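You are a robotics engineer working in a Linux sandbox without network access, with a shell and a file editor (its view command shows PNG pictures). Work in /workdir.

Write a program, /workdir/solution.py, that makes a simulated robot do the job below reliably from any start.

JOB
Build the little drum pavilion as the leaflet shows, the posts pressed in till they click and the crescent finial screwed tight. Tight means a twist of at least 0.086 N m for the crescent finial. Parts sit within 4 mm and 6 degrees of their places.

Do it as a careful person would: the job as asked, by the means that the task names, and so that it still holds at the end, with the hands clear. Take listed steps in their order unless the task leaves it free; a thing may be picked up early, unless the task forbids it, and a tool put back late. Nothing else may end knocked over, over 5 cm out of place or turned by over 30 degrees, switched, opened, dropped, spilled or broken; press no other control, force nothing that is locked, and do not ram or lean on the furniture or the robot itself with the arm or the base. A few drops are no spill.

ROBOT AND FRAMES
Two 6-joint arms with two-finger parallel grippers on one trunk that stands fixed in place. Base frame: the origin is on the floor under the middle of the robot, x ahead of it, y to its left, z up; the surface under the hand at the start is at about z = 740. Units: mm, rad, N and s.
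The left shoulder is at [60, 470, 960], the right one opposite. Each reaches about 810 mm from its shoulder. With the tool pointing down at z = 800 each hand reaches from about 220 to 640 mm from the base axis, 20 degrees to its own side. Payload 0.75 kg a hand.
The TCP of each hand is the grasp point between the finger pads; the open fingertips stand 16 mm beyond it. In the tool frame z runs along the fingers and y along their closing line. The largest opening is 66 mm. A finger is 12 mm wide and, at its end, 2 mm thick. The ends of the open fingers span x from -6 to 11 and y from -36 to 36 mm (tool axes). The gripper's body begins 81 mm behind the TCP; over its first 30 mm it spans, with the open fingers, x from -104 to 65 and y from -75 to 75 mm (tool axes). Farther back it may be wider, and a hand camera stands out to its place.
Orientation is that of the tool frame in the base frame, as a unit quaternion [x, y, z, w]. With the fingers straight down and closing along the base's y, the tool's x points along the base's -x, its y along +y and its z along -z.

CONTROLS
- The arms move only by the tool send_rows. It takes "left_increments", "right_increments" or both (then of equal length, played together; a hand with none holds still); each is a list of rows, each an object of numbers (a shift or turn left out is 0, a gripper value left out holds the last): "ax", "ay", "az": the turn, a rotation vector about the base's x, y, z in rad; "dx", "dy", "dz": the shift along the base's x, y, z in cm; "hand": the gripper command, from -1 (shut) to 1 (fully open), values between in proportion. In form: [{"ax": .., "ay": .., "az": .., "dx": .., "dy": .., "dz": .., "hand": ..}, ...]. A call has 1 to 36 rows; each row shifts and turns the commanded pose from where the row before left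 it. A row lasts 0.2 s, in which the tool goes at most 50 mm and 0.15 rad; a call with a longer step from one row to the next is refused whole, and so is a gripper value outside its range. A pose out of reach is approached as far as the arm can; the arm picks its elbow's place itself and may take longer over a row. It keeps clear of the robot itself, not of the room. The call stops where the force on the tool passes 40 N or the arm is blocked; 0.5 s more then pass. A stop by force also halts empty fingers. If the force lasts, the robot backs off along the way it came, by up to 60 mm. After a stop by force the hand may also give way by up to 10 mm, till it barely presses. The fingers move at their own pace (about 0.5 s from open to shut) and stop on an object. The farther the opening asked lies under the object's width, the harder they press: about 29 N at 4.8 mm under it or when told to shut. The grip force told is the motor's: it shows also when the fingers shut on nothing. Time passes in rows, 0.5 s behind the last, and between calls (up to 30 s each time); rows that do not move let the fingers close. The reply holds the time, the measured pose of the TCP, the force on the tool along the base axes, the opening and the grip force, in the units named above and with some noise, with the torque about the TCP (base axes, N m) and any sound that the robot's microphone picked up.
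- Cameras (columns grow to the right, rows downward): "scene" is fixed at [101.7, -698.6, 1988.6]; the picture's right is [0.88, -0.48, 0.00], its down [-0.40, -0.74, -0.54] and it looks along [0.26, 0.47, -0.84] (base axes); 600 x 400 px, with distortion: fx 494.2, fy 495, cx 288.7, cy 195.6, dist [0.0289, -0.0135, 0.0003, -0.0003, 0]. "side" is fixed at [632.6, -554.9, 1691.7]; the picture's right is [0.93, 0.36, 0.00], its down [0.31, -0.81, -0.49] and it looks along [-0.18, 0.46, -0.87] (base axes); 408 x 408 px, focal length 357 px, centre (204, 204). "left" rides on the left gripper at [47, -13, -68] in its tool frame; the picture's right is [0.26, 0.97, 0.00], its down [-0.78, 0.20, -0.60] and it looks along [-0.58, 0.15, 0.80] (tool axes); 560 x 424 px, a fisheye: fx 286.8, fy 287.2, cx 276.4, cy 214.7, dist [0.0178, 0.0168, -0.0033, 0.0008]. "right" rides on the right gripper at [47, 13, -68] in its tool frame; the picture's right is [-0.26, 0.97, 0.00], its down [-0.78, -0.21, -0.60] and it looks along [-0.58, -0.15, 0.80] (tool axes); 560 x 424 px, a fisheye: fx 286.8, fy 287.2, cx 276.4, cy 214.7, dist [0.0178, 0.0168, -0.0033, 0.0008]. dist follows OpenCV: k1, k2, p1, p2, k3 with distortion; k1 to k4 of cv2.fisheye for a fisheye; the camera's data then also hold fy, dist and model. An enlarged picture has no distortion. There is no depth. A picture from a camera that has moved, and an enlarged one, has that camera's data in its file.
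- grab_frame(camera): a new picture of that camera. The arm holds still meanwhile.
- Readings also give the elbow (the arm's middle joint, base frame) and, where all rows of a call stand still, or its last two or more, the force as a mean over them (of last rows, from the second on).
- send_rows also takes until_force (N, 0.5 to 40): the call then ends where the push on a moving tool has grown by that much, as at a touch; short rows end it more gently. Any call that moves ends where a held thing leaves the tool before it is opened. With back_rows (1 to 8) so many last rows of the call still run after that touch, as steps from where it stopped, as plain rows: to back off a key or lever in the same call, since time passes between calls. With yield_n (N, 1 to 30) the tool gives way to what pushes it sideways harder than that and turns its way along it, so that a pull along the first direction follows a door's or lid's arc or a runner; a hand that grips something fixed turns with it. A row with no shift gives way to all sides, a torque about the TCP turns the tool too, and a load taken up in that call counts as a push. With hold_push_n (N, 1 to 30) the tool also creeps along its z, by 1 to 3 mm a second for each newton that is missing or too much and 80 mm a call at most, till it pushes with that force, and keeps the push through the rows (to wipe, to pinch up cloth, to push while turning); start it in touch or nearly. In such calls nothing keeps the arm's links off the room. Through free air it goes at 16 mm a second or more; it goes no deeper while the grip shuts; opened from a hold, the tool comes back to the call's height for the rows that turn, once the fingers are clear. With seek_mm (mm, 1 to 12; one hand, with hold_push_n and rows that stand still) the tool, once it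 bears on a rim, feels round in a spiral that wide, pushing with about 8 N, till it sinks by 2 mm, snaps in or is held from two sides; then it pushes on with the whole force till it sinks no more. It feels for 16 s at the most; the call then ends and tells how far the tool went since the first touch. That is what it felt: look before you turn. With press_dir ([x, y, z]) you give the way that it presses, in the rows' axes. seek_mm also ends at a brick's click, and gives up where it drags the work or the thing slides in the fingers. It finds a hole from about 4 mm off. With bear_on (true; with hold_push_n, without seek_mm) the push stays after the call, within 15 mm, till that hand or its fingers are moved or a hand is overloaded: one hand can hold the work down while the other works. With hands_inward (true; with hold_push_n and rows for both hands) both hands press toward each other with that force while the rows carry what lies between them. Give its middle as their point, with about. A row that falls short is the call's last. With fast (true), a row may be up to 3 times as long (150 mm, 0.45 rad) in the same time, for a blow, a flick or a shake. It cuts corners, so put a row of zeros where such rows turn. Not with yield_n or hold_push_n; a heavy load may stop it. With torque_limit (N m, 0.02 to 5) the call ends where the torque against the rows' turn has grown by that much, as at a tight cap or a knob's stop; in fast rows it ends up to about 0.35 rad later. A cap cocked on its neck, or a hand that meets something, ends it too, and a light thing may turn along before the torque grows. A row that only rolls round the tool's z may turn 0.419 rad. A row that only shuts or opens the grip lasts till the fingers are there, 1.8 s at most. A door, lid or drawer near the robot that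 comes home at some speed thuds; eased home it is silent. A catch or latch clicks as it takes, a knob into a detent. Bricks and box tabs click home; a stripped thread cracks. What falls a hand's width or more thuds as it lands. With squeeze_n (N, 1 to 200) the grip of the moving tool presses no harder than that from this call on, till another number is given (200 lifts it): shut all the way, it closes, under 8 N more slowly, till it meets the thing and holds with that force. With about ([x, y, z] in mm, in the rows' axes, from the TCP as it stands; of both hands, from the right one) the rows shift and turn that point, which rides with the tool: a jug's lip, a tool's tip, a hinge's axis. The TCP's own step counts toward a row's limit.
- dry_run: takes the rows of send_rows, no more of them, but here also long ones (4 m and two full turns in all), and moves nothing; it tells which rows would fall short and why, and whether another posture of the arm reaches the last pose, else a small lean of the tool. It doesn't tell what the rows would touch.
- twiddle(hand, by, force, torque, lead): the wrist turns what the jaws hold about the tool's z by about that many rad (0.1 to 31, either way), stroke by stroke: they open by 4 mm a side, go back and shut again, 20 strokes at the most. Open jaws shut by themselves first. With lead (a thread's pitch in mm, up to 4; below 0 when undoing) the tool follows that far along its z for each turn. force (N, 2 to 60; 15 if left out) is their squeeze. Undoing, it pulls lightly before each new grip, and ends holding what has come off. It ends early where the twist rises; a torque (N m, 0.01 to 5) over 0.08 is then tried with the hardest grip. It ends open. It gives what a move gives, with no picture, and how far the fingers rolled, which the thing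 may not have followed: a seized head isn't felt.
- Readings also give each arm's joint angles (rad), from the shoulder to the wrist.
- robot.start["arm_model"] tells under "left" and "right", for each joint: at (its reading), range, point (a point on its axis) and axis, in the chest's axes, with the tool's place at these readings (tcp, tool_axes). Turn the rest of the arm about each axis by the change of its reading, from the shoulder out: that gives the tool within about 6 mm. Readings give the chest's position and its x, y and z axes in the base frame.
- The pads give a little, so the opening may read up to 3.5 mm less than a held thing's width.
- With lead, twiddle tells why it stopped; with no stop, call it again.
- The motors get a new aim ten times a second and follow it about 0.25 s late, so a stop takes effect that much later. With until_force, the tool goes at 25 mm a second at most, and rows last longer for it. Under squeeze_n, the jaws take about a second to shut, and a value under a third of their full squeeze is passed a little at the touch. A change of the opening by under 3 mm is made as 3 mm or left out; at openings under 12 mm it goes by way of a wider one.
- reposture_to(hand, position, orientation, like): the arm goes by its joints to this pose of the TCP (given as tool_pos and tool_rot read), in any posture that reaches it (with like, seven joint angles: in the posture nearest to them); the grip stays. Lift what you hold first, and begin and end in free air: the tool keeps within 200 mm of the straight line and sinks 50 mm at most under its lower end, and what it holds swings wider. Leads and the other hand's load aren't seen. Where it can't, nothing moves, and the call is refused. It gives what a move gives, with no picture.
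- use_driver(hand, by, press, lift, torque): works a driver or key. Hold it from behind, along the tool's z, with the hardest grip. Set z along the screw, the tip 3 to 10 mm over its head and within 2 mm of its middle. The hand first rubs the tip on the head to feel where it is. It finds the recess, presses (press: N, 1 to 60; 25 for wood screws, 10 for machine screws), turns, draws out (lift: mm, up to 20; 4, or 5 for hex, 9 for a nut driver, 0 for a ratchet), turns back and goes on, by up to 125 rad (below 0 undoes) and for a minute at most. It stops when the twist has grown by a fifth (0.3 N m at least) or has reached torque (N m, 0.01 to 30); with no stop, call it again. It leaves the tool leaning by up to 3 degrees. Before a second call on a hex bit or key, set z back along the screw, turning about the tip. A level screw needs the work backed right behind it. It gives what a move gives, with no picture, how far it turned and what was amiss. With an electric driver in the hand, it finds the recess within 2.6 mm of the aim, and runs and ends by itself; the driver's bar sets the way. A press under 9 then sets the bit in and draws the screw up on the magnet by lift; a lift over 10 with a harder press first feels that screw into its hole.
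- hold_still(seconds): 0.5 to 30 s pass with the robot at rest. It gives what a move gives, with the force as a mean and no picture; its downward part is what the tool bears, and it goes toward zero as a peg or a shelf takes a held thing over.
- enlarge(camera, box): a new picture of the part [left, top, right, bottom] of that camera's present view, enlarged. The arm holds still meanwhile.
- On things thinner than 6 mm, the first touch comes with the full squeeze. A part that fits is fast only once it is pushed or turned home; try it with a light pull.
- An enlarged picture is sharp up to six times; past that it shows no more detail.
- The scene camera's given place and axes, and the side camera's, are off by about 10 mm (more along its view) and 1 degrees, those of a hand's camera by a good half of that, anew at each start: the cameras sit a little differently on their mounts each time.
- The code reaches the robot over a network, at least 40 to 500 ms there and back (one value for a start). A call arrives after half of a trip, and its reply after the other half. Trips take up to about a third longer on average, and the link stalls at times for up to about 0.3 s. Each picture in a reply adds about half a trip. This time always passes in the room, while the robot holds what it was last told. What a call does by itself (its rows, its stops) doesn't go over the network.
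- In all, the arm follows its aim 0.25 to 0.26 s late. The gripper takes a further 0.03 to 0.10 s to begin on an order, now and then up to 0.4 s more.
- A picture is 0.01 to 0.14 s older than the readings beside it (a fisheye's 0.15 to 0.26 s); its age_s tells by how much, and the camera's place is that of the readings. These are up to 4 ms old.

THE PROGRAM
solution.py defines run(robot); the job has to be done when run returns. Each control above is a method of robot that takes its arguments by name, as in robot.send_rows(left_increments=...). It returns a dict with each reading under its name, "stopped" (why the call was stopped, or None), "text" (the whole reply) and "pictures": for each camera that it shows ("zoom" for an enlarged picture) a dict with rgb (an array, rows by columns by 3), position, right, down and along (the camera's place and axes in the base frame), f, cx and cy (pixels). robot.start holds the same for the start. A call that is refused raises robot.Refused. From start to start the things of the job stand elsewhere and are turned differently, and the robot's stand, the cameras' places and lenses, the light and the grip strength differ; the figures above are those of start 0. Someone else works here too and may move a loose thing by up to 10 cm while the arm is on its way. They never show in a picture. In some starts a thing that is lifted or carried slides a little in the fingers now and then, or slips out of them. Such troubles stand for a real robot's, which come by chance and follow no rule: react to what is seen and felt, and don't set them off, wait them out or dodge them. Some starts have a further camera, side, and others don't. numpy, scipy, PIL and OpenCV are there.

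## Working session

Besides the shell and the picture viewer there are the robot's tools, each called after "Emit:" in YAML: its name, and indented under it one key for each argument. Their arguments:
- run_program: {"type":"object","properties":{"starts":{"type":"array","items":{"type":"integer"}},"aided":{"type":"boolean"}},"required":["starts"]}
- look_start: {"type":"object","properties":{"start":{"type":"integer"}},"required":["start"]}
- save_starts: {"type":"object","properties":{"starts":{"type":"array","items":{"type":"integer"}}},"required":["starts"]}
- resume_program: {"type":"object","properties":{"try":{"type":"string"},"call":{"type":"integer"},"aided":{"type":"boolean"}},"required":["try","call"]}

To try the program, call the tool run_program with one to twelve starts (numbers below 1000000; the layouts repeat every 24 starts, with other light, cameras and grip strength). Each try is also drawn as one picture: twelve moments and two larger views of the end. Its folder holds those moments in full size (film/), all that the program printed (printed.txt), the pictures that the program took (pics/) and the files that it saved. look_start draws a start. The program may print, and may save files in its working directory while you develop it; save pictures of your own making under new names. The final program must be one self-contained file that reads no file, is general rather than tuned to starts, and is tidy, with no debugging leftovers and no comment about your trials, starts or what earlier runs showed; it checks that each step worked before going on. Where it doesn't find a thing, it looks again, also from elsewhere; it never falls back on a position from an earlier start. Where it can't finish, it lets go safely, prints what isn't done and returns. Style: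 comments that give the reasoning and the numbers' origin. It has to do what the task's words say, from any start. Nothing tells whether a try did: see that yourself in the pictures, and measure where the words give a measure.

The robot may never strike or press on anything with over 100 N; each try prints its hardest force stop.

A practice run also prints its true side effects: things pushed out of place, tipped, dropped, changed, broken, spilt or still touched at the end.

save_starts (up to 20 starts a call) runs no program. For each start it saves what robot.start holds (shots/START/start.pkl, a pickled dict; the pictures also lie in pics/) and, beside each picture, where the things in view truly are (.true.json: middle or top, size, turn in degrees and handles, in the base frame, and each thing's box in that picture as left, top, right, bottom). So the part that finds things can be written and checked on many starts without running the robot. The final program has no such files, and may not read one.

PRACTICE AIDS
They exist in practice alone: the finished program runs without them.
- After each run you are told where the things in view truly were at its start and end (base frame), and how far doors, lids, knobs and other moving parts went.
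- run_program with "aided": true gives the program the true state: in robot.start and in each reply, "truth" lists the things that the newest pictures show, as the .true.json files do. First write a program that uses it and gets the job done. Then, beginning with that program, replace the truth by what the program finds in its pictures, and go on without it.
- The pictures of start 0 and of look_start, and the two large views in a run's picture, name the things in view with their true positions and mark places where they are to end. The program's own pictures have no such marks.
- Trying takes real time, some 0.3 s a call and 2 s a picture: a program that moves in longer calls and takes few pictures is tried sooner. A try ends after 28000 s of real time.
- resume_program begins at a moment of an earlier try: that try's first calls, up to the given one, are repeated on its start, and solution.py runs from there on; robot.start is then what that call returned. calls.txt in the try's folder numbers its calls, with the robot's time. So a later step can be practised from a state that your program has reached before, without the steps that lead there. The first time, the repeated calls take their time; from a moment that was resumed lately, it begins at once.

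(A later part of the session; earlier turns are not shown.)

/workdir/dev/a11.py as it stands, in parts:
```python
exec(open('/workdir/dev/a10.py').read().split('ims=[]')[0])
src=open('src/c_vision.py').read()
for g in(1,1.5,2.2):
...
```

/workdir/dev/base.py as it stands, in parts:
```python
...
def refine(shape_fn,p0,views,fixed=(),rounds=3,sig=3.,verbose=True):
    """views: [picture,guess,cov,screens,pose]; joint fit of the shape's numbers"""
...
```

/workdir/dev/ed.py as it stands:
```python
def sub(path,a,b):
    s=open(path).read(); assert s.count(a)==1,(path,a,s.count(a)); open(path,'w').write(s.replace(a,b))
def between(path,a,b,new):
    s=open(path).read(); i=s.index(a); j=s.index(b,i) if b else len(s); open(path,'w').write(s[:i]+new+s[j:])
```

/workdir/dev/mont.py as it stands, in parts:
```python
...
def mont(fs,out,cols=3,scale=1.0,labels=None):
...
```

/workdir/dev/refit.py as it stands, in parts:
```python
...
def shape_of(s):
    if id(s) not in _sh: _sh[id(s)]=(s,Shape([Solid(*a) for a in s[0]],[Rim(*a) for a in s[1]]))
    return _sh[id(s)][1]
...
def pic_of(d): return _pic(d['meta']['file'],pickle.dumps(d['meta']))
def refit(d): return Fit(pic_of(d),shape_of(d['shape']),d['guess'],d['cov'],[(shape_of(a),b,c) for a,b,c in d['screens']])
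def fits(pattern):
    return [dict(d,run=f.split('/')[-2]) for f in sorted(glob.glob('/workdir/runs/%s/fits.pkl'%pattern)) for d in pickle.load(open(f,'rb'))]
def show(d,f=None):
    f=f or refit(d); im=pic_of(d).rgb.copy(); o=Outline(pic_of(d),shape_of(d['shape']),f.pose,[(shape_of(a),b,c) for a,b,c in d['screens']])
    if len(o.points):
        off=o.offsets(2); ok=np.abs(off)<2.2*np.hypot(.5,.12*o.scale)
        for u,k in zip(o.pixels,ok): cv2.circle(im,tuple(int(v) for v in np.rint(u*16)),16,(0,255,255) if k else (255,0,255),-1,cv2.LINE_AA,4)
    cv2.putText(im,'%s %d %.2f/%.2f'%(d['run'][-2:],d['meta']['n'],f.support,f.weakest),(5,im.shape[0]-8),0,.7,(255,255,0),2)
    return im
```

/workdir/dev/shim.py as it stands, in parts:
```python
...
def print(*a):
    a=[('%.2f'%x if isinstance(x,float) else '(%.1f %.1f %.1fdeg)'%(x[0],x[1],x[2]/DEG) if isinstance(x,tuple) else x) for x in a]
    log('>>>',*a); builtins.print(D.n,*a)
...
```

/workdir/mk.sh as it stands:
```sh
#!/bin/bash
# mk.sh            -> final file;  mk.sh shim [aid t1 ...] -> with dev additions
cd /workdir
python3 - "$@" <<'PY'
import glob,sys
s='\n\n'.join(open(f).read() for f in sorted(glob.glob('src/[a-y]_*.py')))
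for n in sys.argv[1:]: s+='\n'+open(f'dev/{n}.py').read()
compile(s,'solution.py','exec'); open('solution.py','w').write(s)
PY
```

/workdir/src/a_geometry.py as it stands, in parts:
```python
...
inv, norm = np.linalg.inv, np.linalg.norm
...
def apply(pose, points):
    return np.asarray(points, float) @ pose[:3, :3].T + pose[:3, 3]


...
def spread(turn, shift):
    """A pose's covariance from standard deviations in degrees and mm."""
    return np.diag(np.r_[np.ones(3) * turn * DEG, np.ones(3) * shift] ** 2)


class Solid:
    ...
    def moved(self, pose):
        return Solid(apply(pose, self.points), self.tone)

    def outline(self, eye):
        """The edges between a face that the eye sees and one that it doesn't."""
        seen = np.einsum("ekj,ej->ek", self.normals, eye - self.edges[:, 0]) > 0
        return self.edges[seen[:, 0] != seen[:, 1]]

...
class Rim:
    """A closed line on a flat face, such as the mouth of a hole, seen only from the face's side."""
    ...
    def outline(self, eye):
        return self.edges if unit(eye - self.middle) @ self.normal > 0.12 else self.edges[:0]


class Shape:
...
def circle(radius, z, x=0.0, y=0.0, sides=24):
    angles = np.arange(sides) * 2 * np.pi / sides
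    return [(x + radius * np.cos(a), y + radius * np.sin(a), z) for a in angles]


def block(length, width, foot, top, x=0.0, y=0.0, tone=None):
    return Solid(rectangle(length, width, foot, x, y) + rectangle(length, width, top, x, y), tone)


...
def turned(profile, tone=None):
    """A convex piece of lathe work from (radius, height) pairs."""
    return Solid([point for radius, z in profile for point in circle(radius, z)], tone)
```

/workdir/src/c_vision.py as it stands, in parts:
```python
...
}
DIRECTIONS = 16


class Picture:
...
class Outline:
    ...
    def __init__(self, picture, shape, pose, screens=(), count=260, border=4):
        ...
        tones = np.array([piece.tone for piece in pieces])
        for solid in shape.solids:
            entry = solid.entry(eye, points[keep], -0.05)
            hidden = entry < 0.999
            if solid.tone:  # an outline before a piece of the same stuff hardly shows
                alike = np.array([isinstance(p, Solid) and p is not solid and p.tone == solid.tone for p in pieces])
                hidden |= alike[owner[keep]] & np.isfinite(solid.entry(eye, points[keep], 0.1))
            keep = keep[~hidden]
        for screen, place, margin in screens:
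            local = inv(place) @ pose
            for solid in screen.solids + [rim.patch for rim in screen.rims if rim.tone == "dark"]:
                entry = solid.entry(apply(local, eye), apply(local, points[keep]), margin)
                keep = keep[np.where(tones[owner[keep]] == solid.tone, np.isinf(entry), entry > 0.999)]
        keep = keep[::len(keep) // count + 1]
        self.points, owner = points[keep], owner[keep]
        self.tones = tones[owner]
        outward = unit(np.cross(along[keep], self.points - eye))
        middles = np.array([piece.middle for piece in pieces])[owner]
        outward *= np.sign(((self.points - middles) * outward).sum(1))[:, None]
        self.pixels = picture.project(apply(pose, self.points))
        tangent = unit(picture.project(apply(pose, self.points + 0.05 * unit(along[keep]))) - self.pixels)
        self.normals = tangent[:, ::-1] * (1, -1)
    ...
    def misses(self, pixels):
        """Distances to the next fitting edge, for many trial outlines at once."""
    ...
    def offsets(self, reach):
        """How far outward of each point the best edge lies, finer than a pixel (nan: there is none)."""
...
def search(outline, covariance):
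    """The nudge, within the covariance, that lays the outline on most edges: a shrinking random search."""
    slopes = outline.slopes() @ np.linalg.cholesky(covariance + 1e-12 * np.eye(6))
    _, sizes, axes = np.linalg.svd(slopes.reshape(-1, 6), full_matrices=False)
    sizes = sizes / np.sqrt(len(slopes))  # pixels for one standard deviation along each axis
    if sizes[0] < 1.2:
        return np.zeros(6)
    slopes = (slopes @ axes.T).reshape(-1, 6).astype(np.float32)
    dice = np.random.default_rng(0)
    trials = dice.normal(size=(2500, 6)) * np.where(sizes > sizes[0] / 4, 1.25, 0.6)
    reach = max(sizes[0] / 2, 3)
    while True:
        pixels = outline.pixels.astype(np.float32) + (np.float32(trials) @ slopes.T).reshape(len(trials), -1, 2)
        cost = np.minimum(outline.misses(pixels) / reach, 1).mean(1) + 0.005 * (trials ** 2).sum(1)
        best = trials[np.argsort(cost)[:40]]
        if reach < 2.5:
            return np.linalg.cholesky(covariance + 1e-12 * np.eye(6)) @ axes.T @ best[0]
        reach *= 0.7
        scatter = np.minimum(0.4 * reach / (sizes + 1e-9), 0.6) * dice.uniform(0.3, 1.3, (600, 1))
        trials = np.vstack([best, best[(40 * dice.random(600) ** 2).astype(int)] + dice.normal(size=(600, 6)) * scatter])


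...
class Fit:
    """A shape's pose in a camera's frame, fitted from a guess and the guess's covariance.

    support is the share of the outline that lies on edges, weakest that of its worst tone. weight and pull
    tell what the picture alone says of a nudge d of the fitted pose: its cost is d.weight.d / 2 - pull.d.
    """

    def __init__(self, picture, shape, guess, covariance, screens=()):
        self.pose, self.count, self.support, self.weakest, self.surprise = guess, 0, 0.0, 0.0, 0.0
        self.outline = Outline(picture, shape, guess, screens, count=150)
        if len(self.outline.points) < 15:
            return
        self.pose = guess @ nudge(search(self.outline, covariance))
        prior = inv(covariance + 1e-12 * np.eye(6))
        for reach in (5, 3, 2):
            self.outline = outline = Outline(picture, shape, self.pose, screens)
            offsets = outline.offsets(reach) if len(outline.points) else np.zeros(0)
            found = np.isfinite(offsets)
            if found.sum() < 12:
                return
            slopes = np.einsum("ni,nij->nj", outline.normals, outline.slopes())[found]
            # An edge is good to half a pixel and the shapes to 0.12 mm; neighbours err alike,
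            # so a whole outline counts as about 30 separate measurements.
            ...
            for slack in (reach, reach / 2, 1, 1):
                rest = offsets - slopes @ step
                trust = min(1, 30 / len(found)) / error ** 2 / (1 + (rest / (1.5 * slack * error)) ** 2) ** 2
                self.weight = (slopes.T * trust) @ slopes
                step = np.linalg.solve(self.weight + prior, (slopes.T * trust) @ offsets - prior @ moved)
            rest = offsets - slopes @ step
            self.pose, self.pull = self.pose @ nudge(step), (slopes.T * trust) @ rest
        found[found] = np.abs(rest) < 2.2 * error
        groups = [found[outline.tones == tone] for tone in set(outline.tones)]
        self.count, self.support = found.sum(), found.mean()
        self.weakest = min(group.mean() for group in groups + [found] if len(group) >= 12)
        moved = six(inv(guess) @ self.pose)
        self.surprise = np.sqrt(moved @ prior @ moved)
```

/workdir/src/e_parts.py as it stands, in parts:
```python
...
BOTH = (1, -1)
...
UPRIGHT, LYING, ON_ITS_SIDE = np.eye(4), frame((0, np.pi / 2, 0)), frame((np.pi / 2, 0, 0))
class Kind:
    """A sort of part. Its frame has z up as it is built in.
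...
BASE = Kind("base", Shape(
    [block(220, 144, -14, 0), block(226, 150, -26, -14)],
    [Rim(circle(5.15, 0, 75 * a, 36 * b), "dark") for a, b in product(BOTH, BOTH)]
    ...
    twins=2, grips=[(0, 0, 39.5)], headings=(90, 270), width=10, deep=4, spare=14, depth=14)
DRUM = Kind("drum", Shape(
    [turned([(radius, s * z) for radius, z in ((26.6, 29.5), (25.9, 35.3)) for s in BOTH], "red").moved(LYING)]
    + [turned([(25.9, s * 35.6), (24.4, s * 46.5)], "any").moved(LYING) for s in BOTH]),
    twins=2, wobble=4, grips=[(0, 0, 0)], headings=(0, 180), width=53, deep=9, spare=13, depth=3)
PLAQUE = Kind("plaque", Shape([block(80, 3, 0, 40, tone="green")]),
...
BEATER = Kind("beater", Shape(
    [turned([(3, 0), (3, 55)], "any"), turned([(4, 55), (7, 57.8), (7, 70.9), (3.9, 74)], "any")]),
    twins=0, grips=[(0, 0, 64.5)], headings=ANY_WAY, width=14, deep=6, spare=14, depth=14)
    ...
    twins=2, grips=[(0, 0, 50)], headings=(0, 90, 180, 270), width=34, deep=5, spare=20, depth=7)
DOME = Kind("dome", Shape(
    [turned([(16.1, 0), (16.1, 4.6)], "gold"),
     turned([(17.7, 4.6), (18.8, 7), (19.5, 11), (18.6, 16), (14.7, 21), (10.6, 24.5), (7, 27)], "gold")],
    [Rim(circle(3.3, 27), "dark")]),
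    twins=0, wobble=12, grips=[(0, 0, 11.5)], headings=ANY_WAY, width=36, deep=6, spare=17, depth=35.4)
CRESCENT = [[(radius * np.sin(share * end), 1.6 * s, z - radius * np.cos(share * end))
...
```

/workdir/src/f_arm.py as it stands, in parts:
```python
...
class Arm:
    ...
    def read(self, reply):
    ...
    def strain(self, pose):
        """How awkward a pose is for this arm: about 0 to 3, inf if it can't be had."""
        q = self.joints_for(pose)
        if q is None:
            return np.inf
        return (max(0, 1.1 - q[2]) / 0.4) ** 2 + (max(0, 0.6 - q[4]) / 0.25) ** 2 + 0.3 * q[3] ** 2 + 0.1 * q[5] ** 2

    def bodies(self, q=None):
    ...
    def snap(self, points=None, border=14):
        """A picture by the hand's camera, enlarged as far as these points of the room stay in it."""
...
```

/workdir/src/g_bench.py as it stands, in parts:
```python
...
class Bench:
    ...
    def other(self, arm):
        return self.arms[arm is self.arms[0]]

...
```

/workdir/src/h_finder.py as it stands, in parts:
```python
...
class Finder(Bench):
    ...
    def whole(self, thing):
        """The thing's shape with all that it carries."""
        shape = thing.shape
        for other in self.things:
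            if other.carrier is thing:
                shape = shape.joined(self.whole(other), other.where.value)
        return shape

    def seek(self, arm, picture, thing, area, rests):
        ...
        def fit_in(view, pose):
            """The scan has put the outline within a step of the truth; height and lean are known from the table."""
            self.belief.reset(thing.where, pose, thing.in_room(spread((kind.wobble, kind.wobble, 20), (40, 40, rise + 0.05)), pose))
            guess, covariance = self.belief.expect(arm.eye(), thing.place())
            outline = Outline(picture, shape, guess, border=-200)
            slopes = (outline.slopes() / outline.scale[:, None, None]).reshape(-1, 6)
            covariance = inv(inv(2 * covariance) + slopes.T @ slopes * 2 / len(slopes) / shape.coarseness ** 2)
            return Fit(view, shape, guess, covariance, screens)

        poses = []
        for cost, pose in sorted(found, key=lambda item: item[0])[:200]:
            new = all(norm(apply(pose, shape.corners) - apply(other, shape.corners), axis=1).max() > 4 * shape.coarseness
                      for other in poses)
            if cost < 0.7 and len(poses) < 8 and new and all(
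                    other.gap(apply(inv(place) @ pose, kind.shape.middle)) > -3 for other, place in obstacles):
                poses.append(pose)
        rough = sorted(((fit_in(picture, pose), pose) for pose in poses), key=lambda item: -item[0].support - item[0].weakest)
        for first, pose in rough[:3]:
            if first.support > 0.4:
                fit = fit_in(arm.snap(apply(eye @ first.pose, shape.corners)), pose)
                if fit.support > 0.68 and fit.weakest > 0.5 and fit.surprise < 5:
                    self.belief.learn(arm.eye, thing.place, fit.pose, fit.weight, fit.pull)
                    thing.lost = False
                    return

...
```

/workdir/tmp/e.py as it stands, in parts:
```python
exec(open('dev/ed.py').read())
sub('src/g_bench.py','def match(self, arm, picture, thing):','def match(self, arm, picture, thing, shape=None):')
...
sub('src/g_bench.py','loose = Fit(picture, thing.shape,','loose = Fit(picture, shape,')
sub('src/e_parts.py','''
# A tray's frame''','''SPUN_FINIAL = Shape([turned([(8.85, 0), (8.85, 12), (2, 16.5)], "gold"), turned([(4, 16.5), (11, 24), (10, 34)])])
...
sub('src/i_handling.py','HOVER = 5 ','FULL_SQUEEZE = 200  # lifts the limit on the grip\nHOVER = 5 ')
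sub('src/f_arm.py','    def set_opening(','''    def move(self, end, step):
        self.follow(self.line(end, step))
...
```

View /workdir/tmp/a.png

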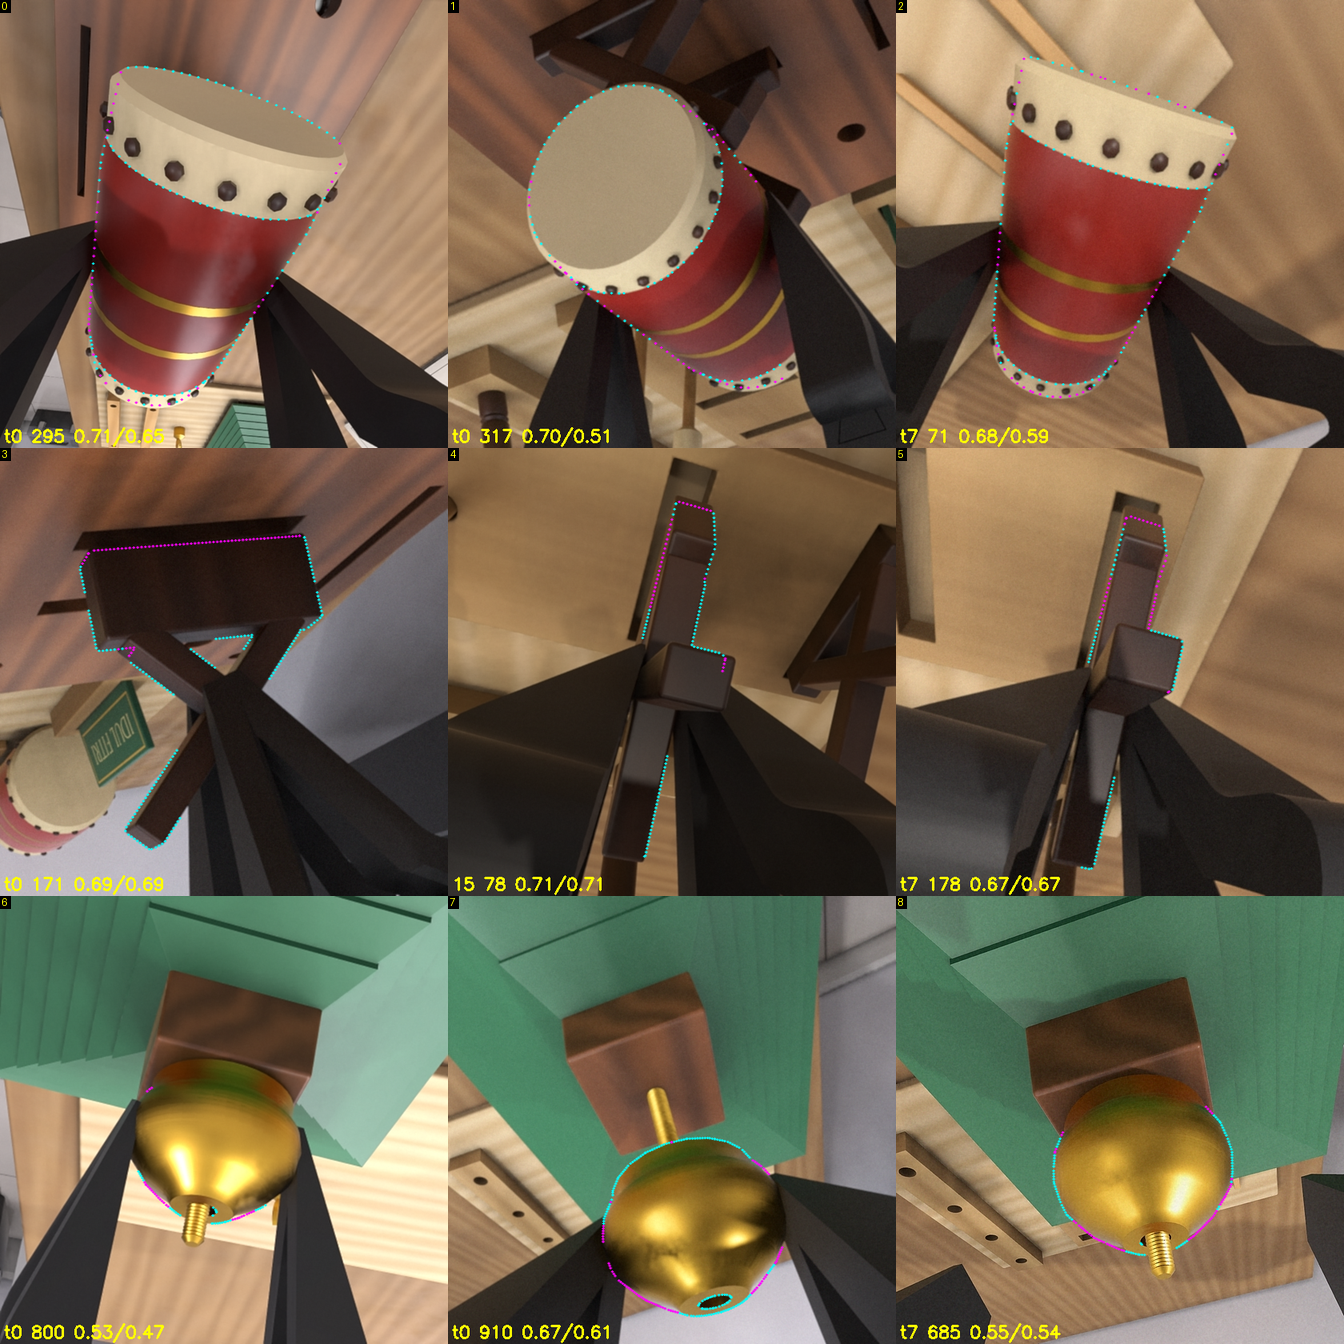

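```bash
cd /workdir && sed -n '30,50p' dev/base.py; python3 - <<'E'
exec(open('dev/ed.py').read())
sub('src/c_vision.py','''        for screen, place, margin in screens:
            local = inv(place) @ pose
''','''        unscreened = len(keep)
        for screen, place, margin in screens:
            local = inv(place) @ pose
            touching = 1 - max(0.001, 3 * margin / norm(eye))  # what it stands on doesn't hide its foot
''')
sub('src/c_vision.py','''np.isinf(entry), entry > 0.999)]
''','''np.isinf(entry), entry > touching)]
        self.exposed = len(keep) / max(unscreened, 1)
''')
E
cat > tmp/r3.py <<'E'
exec(open('/workdir/dev/refit.py').read())
F=fits('028*')
def drum(r0,zm,r1,z1,r2,z2,r3,z3):
    return Shape([turned([(r,s*z) for r,z in ((r0,zm),(r1,z1-.3)) for s in BOTH],"red").moved(LYING)]+[turned([(r2,s*z1),(r2,s*z2),(r3,s*z3)],"any").moved(LYING) for s in BOTH])
def dome(a,b,c,d,e,f,g,h,i,top,hole,z0):
    return Shape([turned([(a,0),(a,z0)],"gold"),turned([(b,z0),(c,7),(d,11),(e,15),(f,18),(g,21),(h,24)],"gold"),turned([(h-.1,23.9),(i,top)],"gold")],[Rim(circle(hole,top),"dark")])
for name,fn,p0 in (('drum',drum,dict(r0=26.6,zm=15,r1=25.9,z1=35.6,r2=26.3,z2=44,r3=24.4,z3=46.5)),('dome',dome,dict(a=16.1,b=17.7,c=18.8,d=19.5,e=18.8,f=17,g=14.5,h=10.8,i=7,top=27,hole=3.3,z0=4.6))):
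    S=[d for d in F if d['name']==name and d['by']=='match' and not d['loose'] and d['support']>.6]
    S=[S[int(k)] for k in np.linspace(0,len(S)-1,30)]
    V=[[pic_of(d),d['pose'],spread(2,1.5),[(shape_of(a),b,c) for a,b,c in d['screens']],d['pose']] for d in S]
    refine(fn,p0,V,rounds=4,sig=1.)
E
python3 tmp/r3.py | cut -c1-400
```

```text
        for v in views:
            pic,guess,cov,scr=v[:4]
            f=Fit(pic,sh,guess,cov,scr); sup.append(f.support); v[4:]=[f]
            if f.support<.25: continue
            o=Outline(pic,sh,f.pose,scr,count=600); off=o.offsets(7 if it==0 else 3); ok=np.isfinite(off)
            J=np.einsum('ni,nij->nj',o.normals,o.slopes()); K=[]
            for a in alt:
                o2=Outline(pic,a,f.pose,(),count=3000,border=-20); d,i=cKDTree(o2.points).query(o.points)
                K.append(((o2.pixels[i]-o.pixels)*o2.normals[i]).sum(1)/.15*((o2.normals[i]*o.normals).sum(1)>.995))
            J=np.c_[J,np.array(K).T][ok]; off=off[ok]; w=1/(1+(off/(3 if it==0 else 1))**2)**2*4*.2
            H=(J.T*w)@J; g=(J.T*w)@off; H[:6,:6]+=inv(cov); g[:6]-=inv(cov)@six(inv(guess)@f.pose)
            S=H[6:,:6]@inv(H[:6,:6]); A+=H[6:,6:]-S@H[:6,6:]; b+=g[6:]-S@g[:6]
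        d=np.linalg.solve(A,b)
        for k,x in zip(names,d): p[k]+=x
    if verbose: print(' '.join('%s=%.2f(%.2f)'%(k,p[k],s) for k,s in zip(names,np.sqrt(np.diag(inv(A))))),'support',np.array(sup))
    return p
def loadpic(path,cam='right'):
    d=json.load(open(path[:-4]+'.json')); d['rgb']=cv2.imread(path)[...,::-1]; return Picture(d,cam)
r0=26.90(0.02) zm=20.77(0.41) r1=26.33(0.02) z1=35.21(0.02) r2=26.23(0.02) z2=44.88(0.03) r3=24.49(0.03) z3=46.44(0.03) support [0.93 0.93 0.89 0.93 0.92 0.88 0.79 0.82 0.8  0.8  0.92 0.94 0.9  0.87 0.88 0.9  0.84 0.81 0.79 0.75 0.81 0.86 0.87 0.89 0.88 0.85 0.76 0.76 0.79 0.88]
a=16.12(0.02) b=17.73(0.06) c=18.57(0.02) d=19.49(0.02) e=18.81(0.02) f=16.86(0.02) g=14.47(0.02) h=9.98(0.04) i=6.94(0.02) top=27.06(0.01) hole=3.25(0.01) z0=5.94(0.07) support [0.98 0.92 0.83 0.81 0.87 0.84 0.79 0.78 0.84 0.86 0.8  0.81 0.99 0.83 0.8  0.82 0.83 0.81 0.78 0.95 0.78 0.88 0.87 0.87 0.67 0.96 0.9  0.83 0.82 0.67]
```

```bash
cd /workdir && python3 - <<'E'
exec(open('dev/ed.py').read())
between('src/e_parts.py','DRUM = Kind','    twins=2, wobble=4','''DRUM = Kind("drum", Shape(
    [turned([(radius, s * z) for radius, z in ((26.9, 20.8), (26.3, 34.9)) for s in BOTH], "red").moved(LYING)]
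    + [turned([(26.2, s * 35.2), (26.2, s * 44.9), (24.5, s * 46.4)], "any").moved(LYING) for s in BOTH]),
''')
between('src/e_parts.py','DOME = Kind','    twins=0, wobble=12','''DOME = Kind("dome", Shape(
    [turned([(16.1, 0), (16.1, 5.9)], "gold"), turned([(9.9, 23.9), (6.9, 27)], "gold"),
     turned([(17.7, 5.9), (18.6, 7), (19.5, 11), (18.8, 15), (16.9, 18), (14.5, 21), (10, 24)], "gold")],
    [Rim(circle(3.25, 27), "dark")]),
''')
sub('src/e_parts.py','block(220, 144, -14, 0)','block(220, 144, -26, 0)')
E
cat dev/ed.py; grep -n -A5 '^DRUM\|^DOME =' src/e_parts.py
cat >> dev/refit.py <<'E'
def refit(d): return Fit(pic_of(d),{'drum':DRUM.shape,'dome':DOME.shape}.get(d['name']) or shape_of(d['shape']),d['guess'],d['cov'],[(shape_of(a),b,c) for a,b,c in d['screens']])
E
cat > tmp/r4.py <<'E'
exec(open('/workdir/dev/refit.py').read())
F=fits(sys.argv[1]); import collections; g=collections.defaultdict(list)
for d in F:
    if d['by']=='fit_in' and not d['rough']:
        f=refit(d)
        if max(f.support,d['support'])>.55: g[d['name']].append('%s:%d %d/%d>%d/%d/%d'%(d['run'][9:],d['meta']['n'],d['support']*100,d['weakest']*100,f.support*100,f.weakest*100,f.outline.exposed*10))
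for k,v in g.items(): print(k,' | '.join(v))
E
python3 tmp/r4.py '028*'
```

```text
def sub(path,a,b):
    s=open(path).read(); assert s.count(a)==1,(path,a,s.count(a)); open(path,'w').write(s.replace(a,b))
def between(path,a,b,new):
    s=open(path).read(); i=s.index(a); j=s.index(b,i) if b else len(s); open(path,'w').write(s[:i]+new+s[j:])
64:DRUM = Kind("drum", Shape(
65-    [turned([(radius, s * z) for radius, z in ((26.9, 20.8), (26.3, 34.9)) for s in BOTH], "red").moved(LYING)]
66-    + [turned([(26.2, s * 35.2), (26.2, s * 44.9), (24.5, s * 46.4)], "any").moved(LYING) for s in BOTH]),
67-    twins=2, wobble=4, grips=[(0, 0, 0)], headings=(0, 180), width=53, deep=9, spare=13, depth=3)
68-PLAQUE = Kind("plaque", Shape([block(80, 3, 0, 40, tone="green")]),
69-              twins=2, grips=[(x, 0, 34) for x in (0, -15, 15, -30, 30)], headings=(0, 180), width=3, deep=5, spare=9,
--
85:DOME = Kind("dome", Shape(
86-    [turned([(16.1, 0), (16.1, 5.9)], "gold"), turned([(9.9, 23.9), (6.9, 27)], "gold"),
87-     turned([(17.7, 5.9), (18.6, 7), (19.5, 11), (18.8, 15), (16.9, 18), (14.5, 21), (10, 24)], "gold")],
88-    [Rim(circle(3.25, 27), "dark")]),
89-    twins=0, wobble=12, grips=[(0, 0, 11.5)], headings=ANY_WAY, width=36, deep=6, spare=17, depth=35.4)
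90-CRESCENT = [[(radius * np.sin(share * end), 1.6 * s, z - radius * np.cos(share * end))
base 0:13 95/91>95/91/10 | 15:13 88/84>88/84/10 | 18:13 89/87>89/87/10 | 7:13 97/95>97/95/10
tray with the racks 0:18 97/93>97/93/9 | 0:104 89/33>89/33/8 | 0:105 90/40>90/40/8 | 0:110 91/33>91/33/8 | 0:111 91/40>91/40/8 | 0:115 90/31>90/31/9 | 0:116 88/23>88/23/9 | 0:117 88/23>88/23/9 | 0:128 80/21>83/35/8 | 0:129 82/21>81/35/8 | 0:133 88/30>88/30/8 | 0:134 87/38>89/50/8 | 0:138 81/29>81/29/7 | 0:139 81/23>81/23/7 | 0:140 80/24>80/24/7 | 0:150 94/61>94/61/9 | 0:188 90/35>90/29/9 | 0:189 90/29>90/29/9 | 0:190 93/43>92/43/9 | 0:194 91/43>92/53/9 | 0:195 91/43>93/60/9 | 0:196 57/21>57/21/8 | 0:199 90/31>89/31/9 | 0:200 90/36>90/36/9 | 0:211 89/36>85/21/9 | 0:213 86/21>86/23/9 | 0:216 84/21>84/14/8 | 0:217 85/46>86/42/8 | 0:221 80/16>83/41/8 | 0:222 82/33>81/41/8 | 0:233 92/52>92/47/9 | 15:18 92/90>92/90/10 | 18:18 95/90>95/90/10 | 7:18 90/73>90/73/9
drum 0:20 69/60>93/89/10 | 0:276 51/27>73/57/10 | 0:277 75/58>74/60/10 | 15:19 89/87>91/89/10 | 18:19 88/72>90/87/10 | 7:19 50/41>92/92/10 | 7:20 23/15>71/66/10 | 7:21 73/71>87/84/10
roof 0:25 83/42>83/42/8 | 0:26 81/26>81/26/8 | 0:27 77/73>77/73/8 | 15:24 88/56>88/56/9 | 15:505 87/54>87/54/10 | 18:24 76/52>76/52/10 | 18:628 87/44>87/44/10 | 18:629 80/44>80/44/10 | 18:637 83/44>83/44/10 | 18:638 68/26>68/26/6 | 18:639 83/44>83/44/10 | 18:642 99/94>99/94/10 | 7:26 91/64>91/64/10
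beam 0:28 89/89>89/89/0 | 0:29 71/67>71/67/10 | 0:663 82/0>82/0/5 | 0:665 71/0>71/0/6 | 0:672 98/97>98/97/6 | 15:25 74/71>74/71/10 | 15:26 76/72>76/72/10 | 18:25 78/75>78/75/10 | 18:27 82/79>82/79/10 | 7:28 87/85>87/85/10 | 7:31 83/80>83/80/10
dome 0:30 67/15>98/98/10 | 0:37 72/20>88/26/9 | 0:44 56/0>98/98/10 | 0:47 97/96>78/4/8 | 15:27 100/100>98/98/10 | 18:28 100/100>98/98/10 | 7:32 75/15>83/0/10 | 7:39 45/0>78/4/8 | 7:44 83/6>98/98/10 | 7:45 62/0>72/0/10 | 7:48 65/26>83/10/9 | 7:51 72/26>85/0/9 | 7:56 76/76>78/78/5
finial 0:31 85/85>85/85/10 | 15:28 95/95>95/95/10 | 18:29 92/92>92/92/10 | 7:33 92/92>92/92/10
tray 0:32 96/96>96/96/7 | 15:29 100/100>100/100/7 | 18:30 100/100>100/100/8 | 7:34 96/96>96/96/8
cradle 0:107 81/81>81/81/10 | 0:191 75/75>75/75/10
```

```bash
cd /workdir && cat > tmp/r5.py <<'E'
exec(open('/workdir/dev/refit.py').read())
F=fits(sys.argv[1]); ims=[]
for a in sys.argv[2:]:
    r,n=a.split(':'); ims.append(show([d for d in F if d['run'][9:]==r and d['meta']['n']==int(n)][-1]))
mont(ims,'tmp/a.png',3,.85)
E
python3 tmp/r5.py '028*' 18:628 18:24 0:27 0:104 0:29 15:25
```

```text
(no output)
```

View /workdir/tmp/a.png

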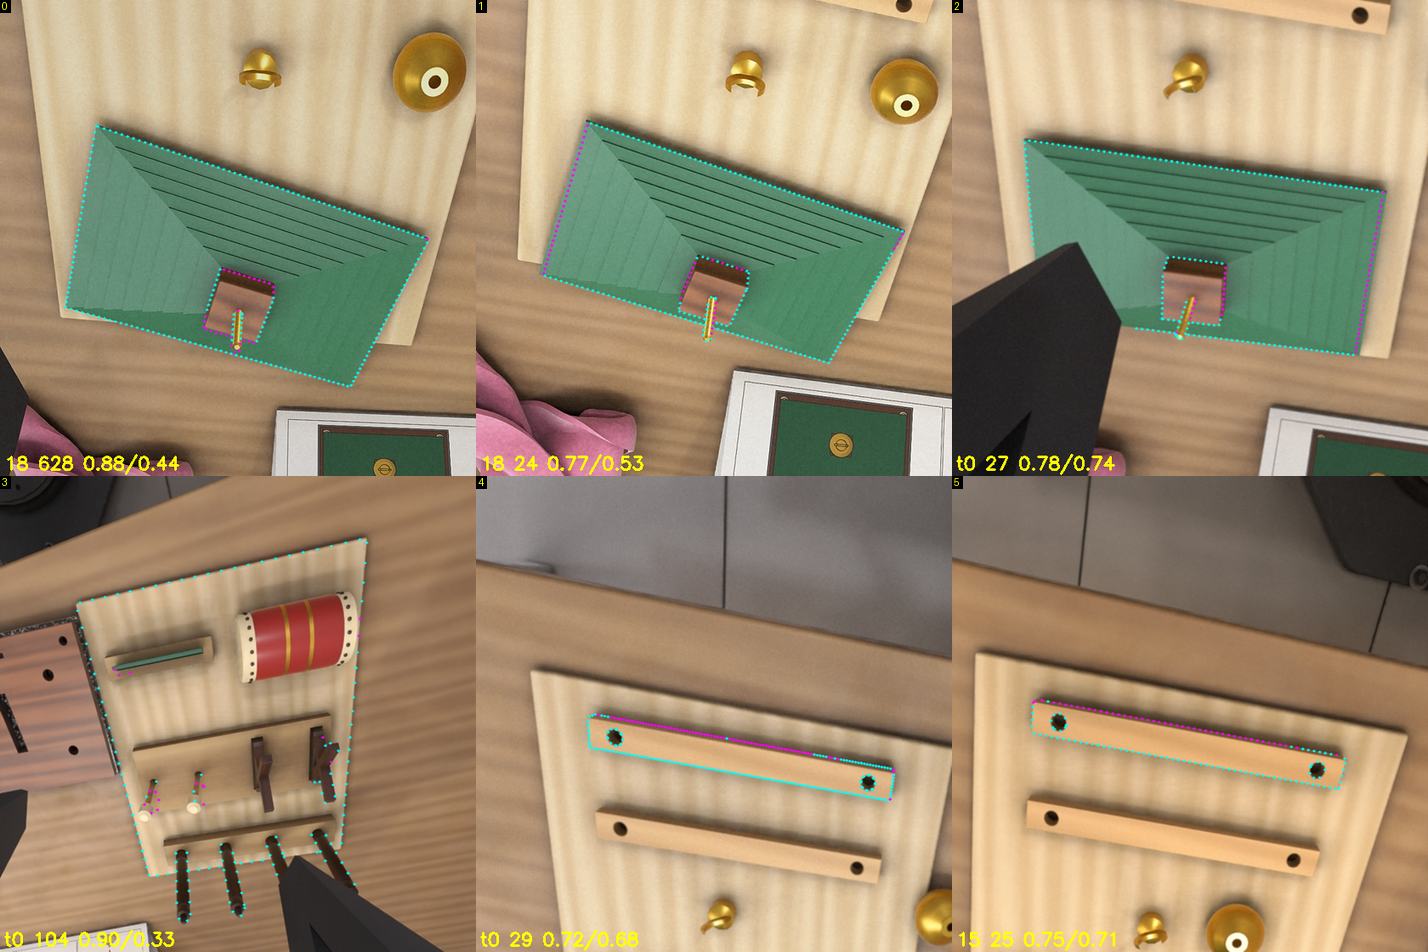

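```bash
cd /workdir && python3 - <<'E'
exec(open('dev/ed.py').read())
p='src/c_vision.py'
sub(p,'''    dice = np.random.default_rng(0)
''','')
s=open(p).read().replace('dice.','DICE.').replace('DIRECTIONS = 16\n','DIRECTIONS = 16\nDICE = np.random.default_rng(0)\n'); open(p,'w').write(s)
sub(p,'for reach in (5, 3, 2):','for reach in (8, 5, 3, 2)[np.abs(self.pose - guess).max() < 1e-9:]:')
sub(p,'''    reach = max(sizes[0] / 2, 3)
''','''    reach = max(sizes[0] / 2, 3)
    shares = (outline.tones[:, None] == outline.tones).sum(1) ** -0.5  # a small mark, such as a hole, tells much
    shares /= shares.sum()
''')
sub(p,'np.minimum(outline.misses(pixels) / reach, 1).mean(1)','np.minimum(outline.misses(pixels) / reach, 1) @ shares')
sub(p,'(8, 5, 3, 2)[np.abs(self.pose - guess).max() < 1e-9:]','(8, 5, 3, 2)')
E
cat > tmp/r4.py <<'E'
exec(open('/workdir/dev/refit.py').read())
F=fits(sys.argv[1]); import collections; g=collections.defaultdict(list)
for d in F:
    if d['by']=='fit_in' and not d['rough'] and d['name'] in sys.argv[2:] and d['support']>.4:
        fs=[refit(d) for _ in range(5)]
        g[d['name']].append('%s:%d '%(d['run'][9:],d['meta']['n'])+','.join('%d/%d'%(f.support*100,f.weakest*100) for f in fs))
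for k,v in g.items(): print(k,' | '.join(v))
E
time python3 tmp/r4.py '028*' roof dome beam
```

```text
roof 0:25 84/42,84/47,84/47,84/47,84/47 | 0:26 82/36,82/36,82/36,82/36,82/36 | 0:27 81/35,78/75,82/40,82/40,77/73 | 15:24 88/56,88/56,88/56,88/56,88/56 | 15:505 87/54,87/54,87/54,87/54,87/54 | 18:24 86/42,86/42,86/42,86/42,86/42 | 18:628 87/44,87/44,87/44,87/44,87/44 | 18:629 87/44,87/44,87/44,87/44,87/44 | 18:630 48/5,48/5,50/22,51/16,48/11 | 18:637 84/44,84/44,83/44,84/44,83/44 | 18:638 84/44,83/44,83/44,82/44,83/44 | 18:639 84/44,84/44,84/44,84/44,84/44 | 18:642 99/94,99/94,99/94,99/94,99/94 | 7:26 93/57,93/50,93/57,93/50,93/57
beam 0:28 75/31,61/46,79/79,59/59,63/63 | 0:29 70/66,70/66,70/66,70/66,71/67 | 0:659 42/41,37/35,44/44,45/35,41/33 | 0:663 83/0,83/0,83/0,83/0,82/0 | 0:665 71/0,72/0,68/0,70/0,71/0 | 0:668 38/38,35/35,39/39,38/38,42/16 | 0:672 97/97,68/64,97/97,97/97,69/65 | 15:25 99/99,65/60,77/74,77/74,99/99 | 15:26 76/72,76/72,76/72,76/72,76/72 | 18:25 77/74,77/74,78/75,85/83,77/74 | 18:27 82/80,82/79,82/79,83/81,82/80 | 7:28 88/87,88/86,88/87,88/87,88/87 | 7:31 83/80,83/80,83/80,83/80,83/80
dome 0:30 97/96,96/95,98/98,97/96,97/97 | 0:37 99/99,99/99,100/100,99/99,100/100 | 0:44 98/98,99/99,99/99,99/99,98/98 | 0:47 97/97,96/96,96/96,96/96,96/96 | 15:27 97/97,98/98,97/97,98/98,98/98 | 18:28 97/97,99/99,97/97,100/100,97/97 | 7:32 96/96,96/95,94/83,96/95,96/96 | 7:39 96/96,76/4,96/96,96/95,97/97 | 7:44 64/10,97/97,98/98,75/3,76/0 | 7:45 74/0,63/0,77/0,91/62,69/0 | 7:48 83/5,82/5,97/96,82/5,97/97 | 7:51 39/33,98/98,85/27,98/97,98/97 | 7:56 76/76,62/62,70/70,72/72,68/68
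real	0m21.071s
user	0m39.183s
sys	0m0.471s
```

```bash
cd /workdir && python3 - <<'E'
exec(open('dev/ed.py').read())
p='src/c_vision.py'
sub(p,'''        groups = [found[outline.tones == tone] for tone in set(outline.tones)]
        self.count, self.support = found.sum(), found.mean()
        self.weakest = min(group.mean() for group in groups + [found] if len(group) >= 12)
''','''        self.count, self.support = found.sum(), found.mean()
        near = np.isfinite(outline.offsets(4))
        groups = [near[outline.tones == tone] for tone in set(outline.tones)]
        self.weakest = min(group.mean() for group in groups + [near] if len(group) >= 12)
''')
sub(p,'''lies on edges, weakest that of its worst tone. weight and pull
    tell what the picture alone says of a nudge d of the fitted pose: its cost is d.weight.d / 2 - pull.d.''','''lies on edges; weakest, the share of its worst tone that lies near any.
    weight and pull tell what the picture alone says of a nudge d of the fitted pose: it costs d.weight.d / 2 - pull.d.''')
p='src/h_finder.py'
sub(p,'''"""The thing's shape with all that it carries."""''','''"""The thing's shape with all that it carries, less the beaters, which may lean any way."""''')
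sub(p,"if other.carrier is thing:","if other.carrier is thing and other.kind is not BEATER:")
between(p,"        rough = sorted(","                    self.belief.learn",'''        rough = sorted(((fit_in(picture, pose), pose) for pose in poses), key=lambda item: -merit(item[0]))
        for first, pose in rough[:3]:
            if merit(first) > 0.7:
                close = arm.snap(apply(eye @ first.pose, shape.corners))
                fit = max((fit_in(close, pose) for _ in range(3)), key=merit)
                if fit.support > 0.66 and merit(fit) > 1.35 and fit.surprise < 5:
''')
sub(p,'''        poses = []
''','''        def merit(fit):
            return (fit.support + fit.weakest) * (fit.outline.exposed > 0.55)

        poses = []
''')
sub('src/f_arm.py','''        return (max(0, 1.1 - q[2]) / 0.4) ** 2 + (max(0, 0.6 - q[4]) / 0.25) ** 2 + 0.3 * q[3] ** 2 + 0.1 * q[5] ** 2
''','''        near_ends = np.maximum(0, [(1.1 - q[2]) / 0.4, (0.6 - q[4]) / 0.25, (abs(q[5]) - 2.5) / 0.2])
        return near_ends @ near_ends + 0.3 * q[3] ** 2 + 0.1 * q[5] ** 2
''')
E
python3 tmp/r4.py '028*' roof dome beam drum finial| sed 's/,[0-9/,]* |/ |/g' ; ./mk.sh shim t6
```

```text
drum 0:20 94/97 | 0:276 85/97 | 0:277 75/80 | 15:19 62/93 | 18:19 88/96 | 7:19 61/92 | 7:21 89/95,89/96,88/97,89/97,88/96
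roof 0:25 84/100 | 0:26 82/99 | 0:27 82/95 | 15:24 88/98 | 15:505 87/100 | 18:24 86/95 | 18:628 87/100 | 18:629 87/97 | 18:630 49/20 | 18:637 83/96 | 18:638 83/97 | 18:639 84/97 | 18:642 99/97 | 7:26 90/100,93/100,93/100,91/100,93/100
beam 0:28 56/96 | 0:29 70/80 | 0:659 45/64 | 0:663 82/0 | 0:665 62/0 | 0:668 34/75 | 0:672 97/100 | 15:25 69/100 | 15:26 76/88 | 18:25 78/96 | 18:27 82/98 | 7:28 88/100 | 7:31 83/100,83/100,83/100,83/100,83/100
dome 0:30 97/98 | 0:37 97/100 | 0:44 97/99 | 0:47 96/100 | 15:27 98/100 | 18:28 99/100 | 7:32 96/98 | 7:39 96/100 | 7:44 60/26 | 7:45 90/100 | 7:48 84/68 | 7:51 98/99 | 7:56 78/97,65/95,65/96,65/95,76/97
finial 0:31 84/97 | 15:28 95/95 | 18:29 91/98 | 7:33 93/99,93/99,91/98,93/98,92/99
```

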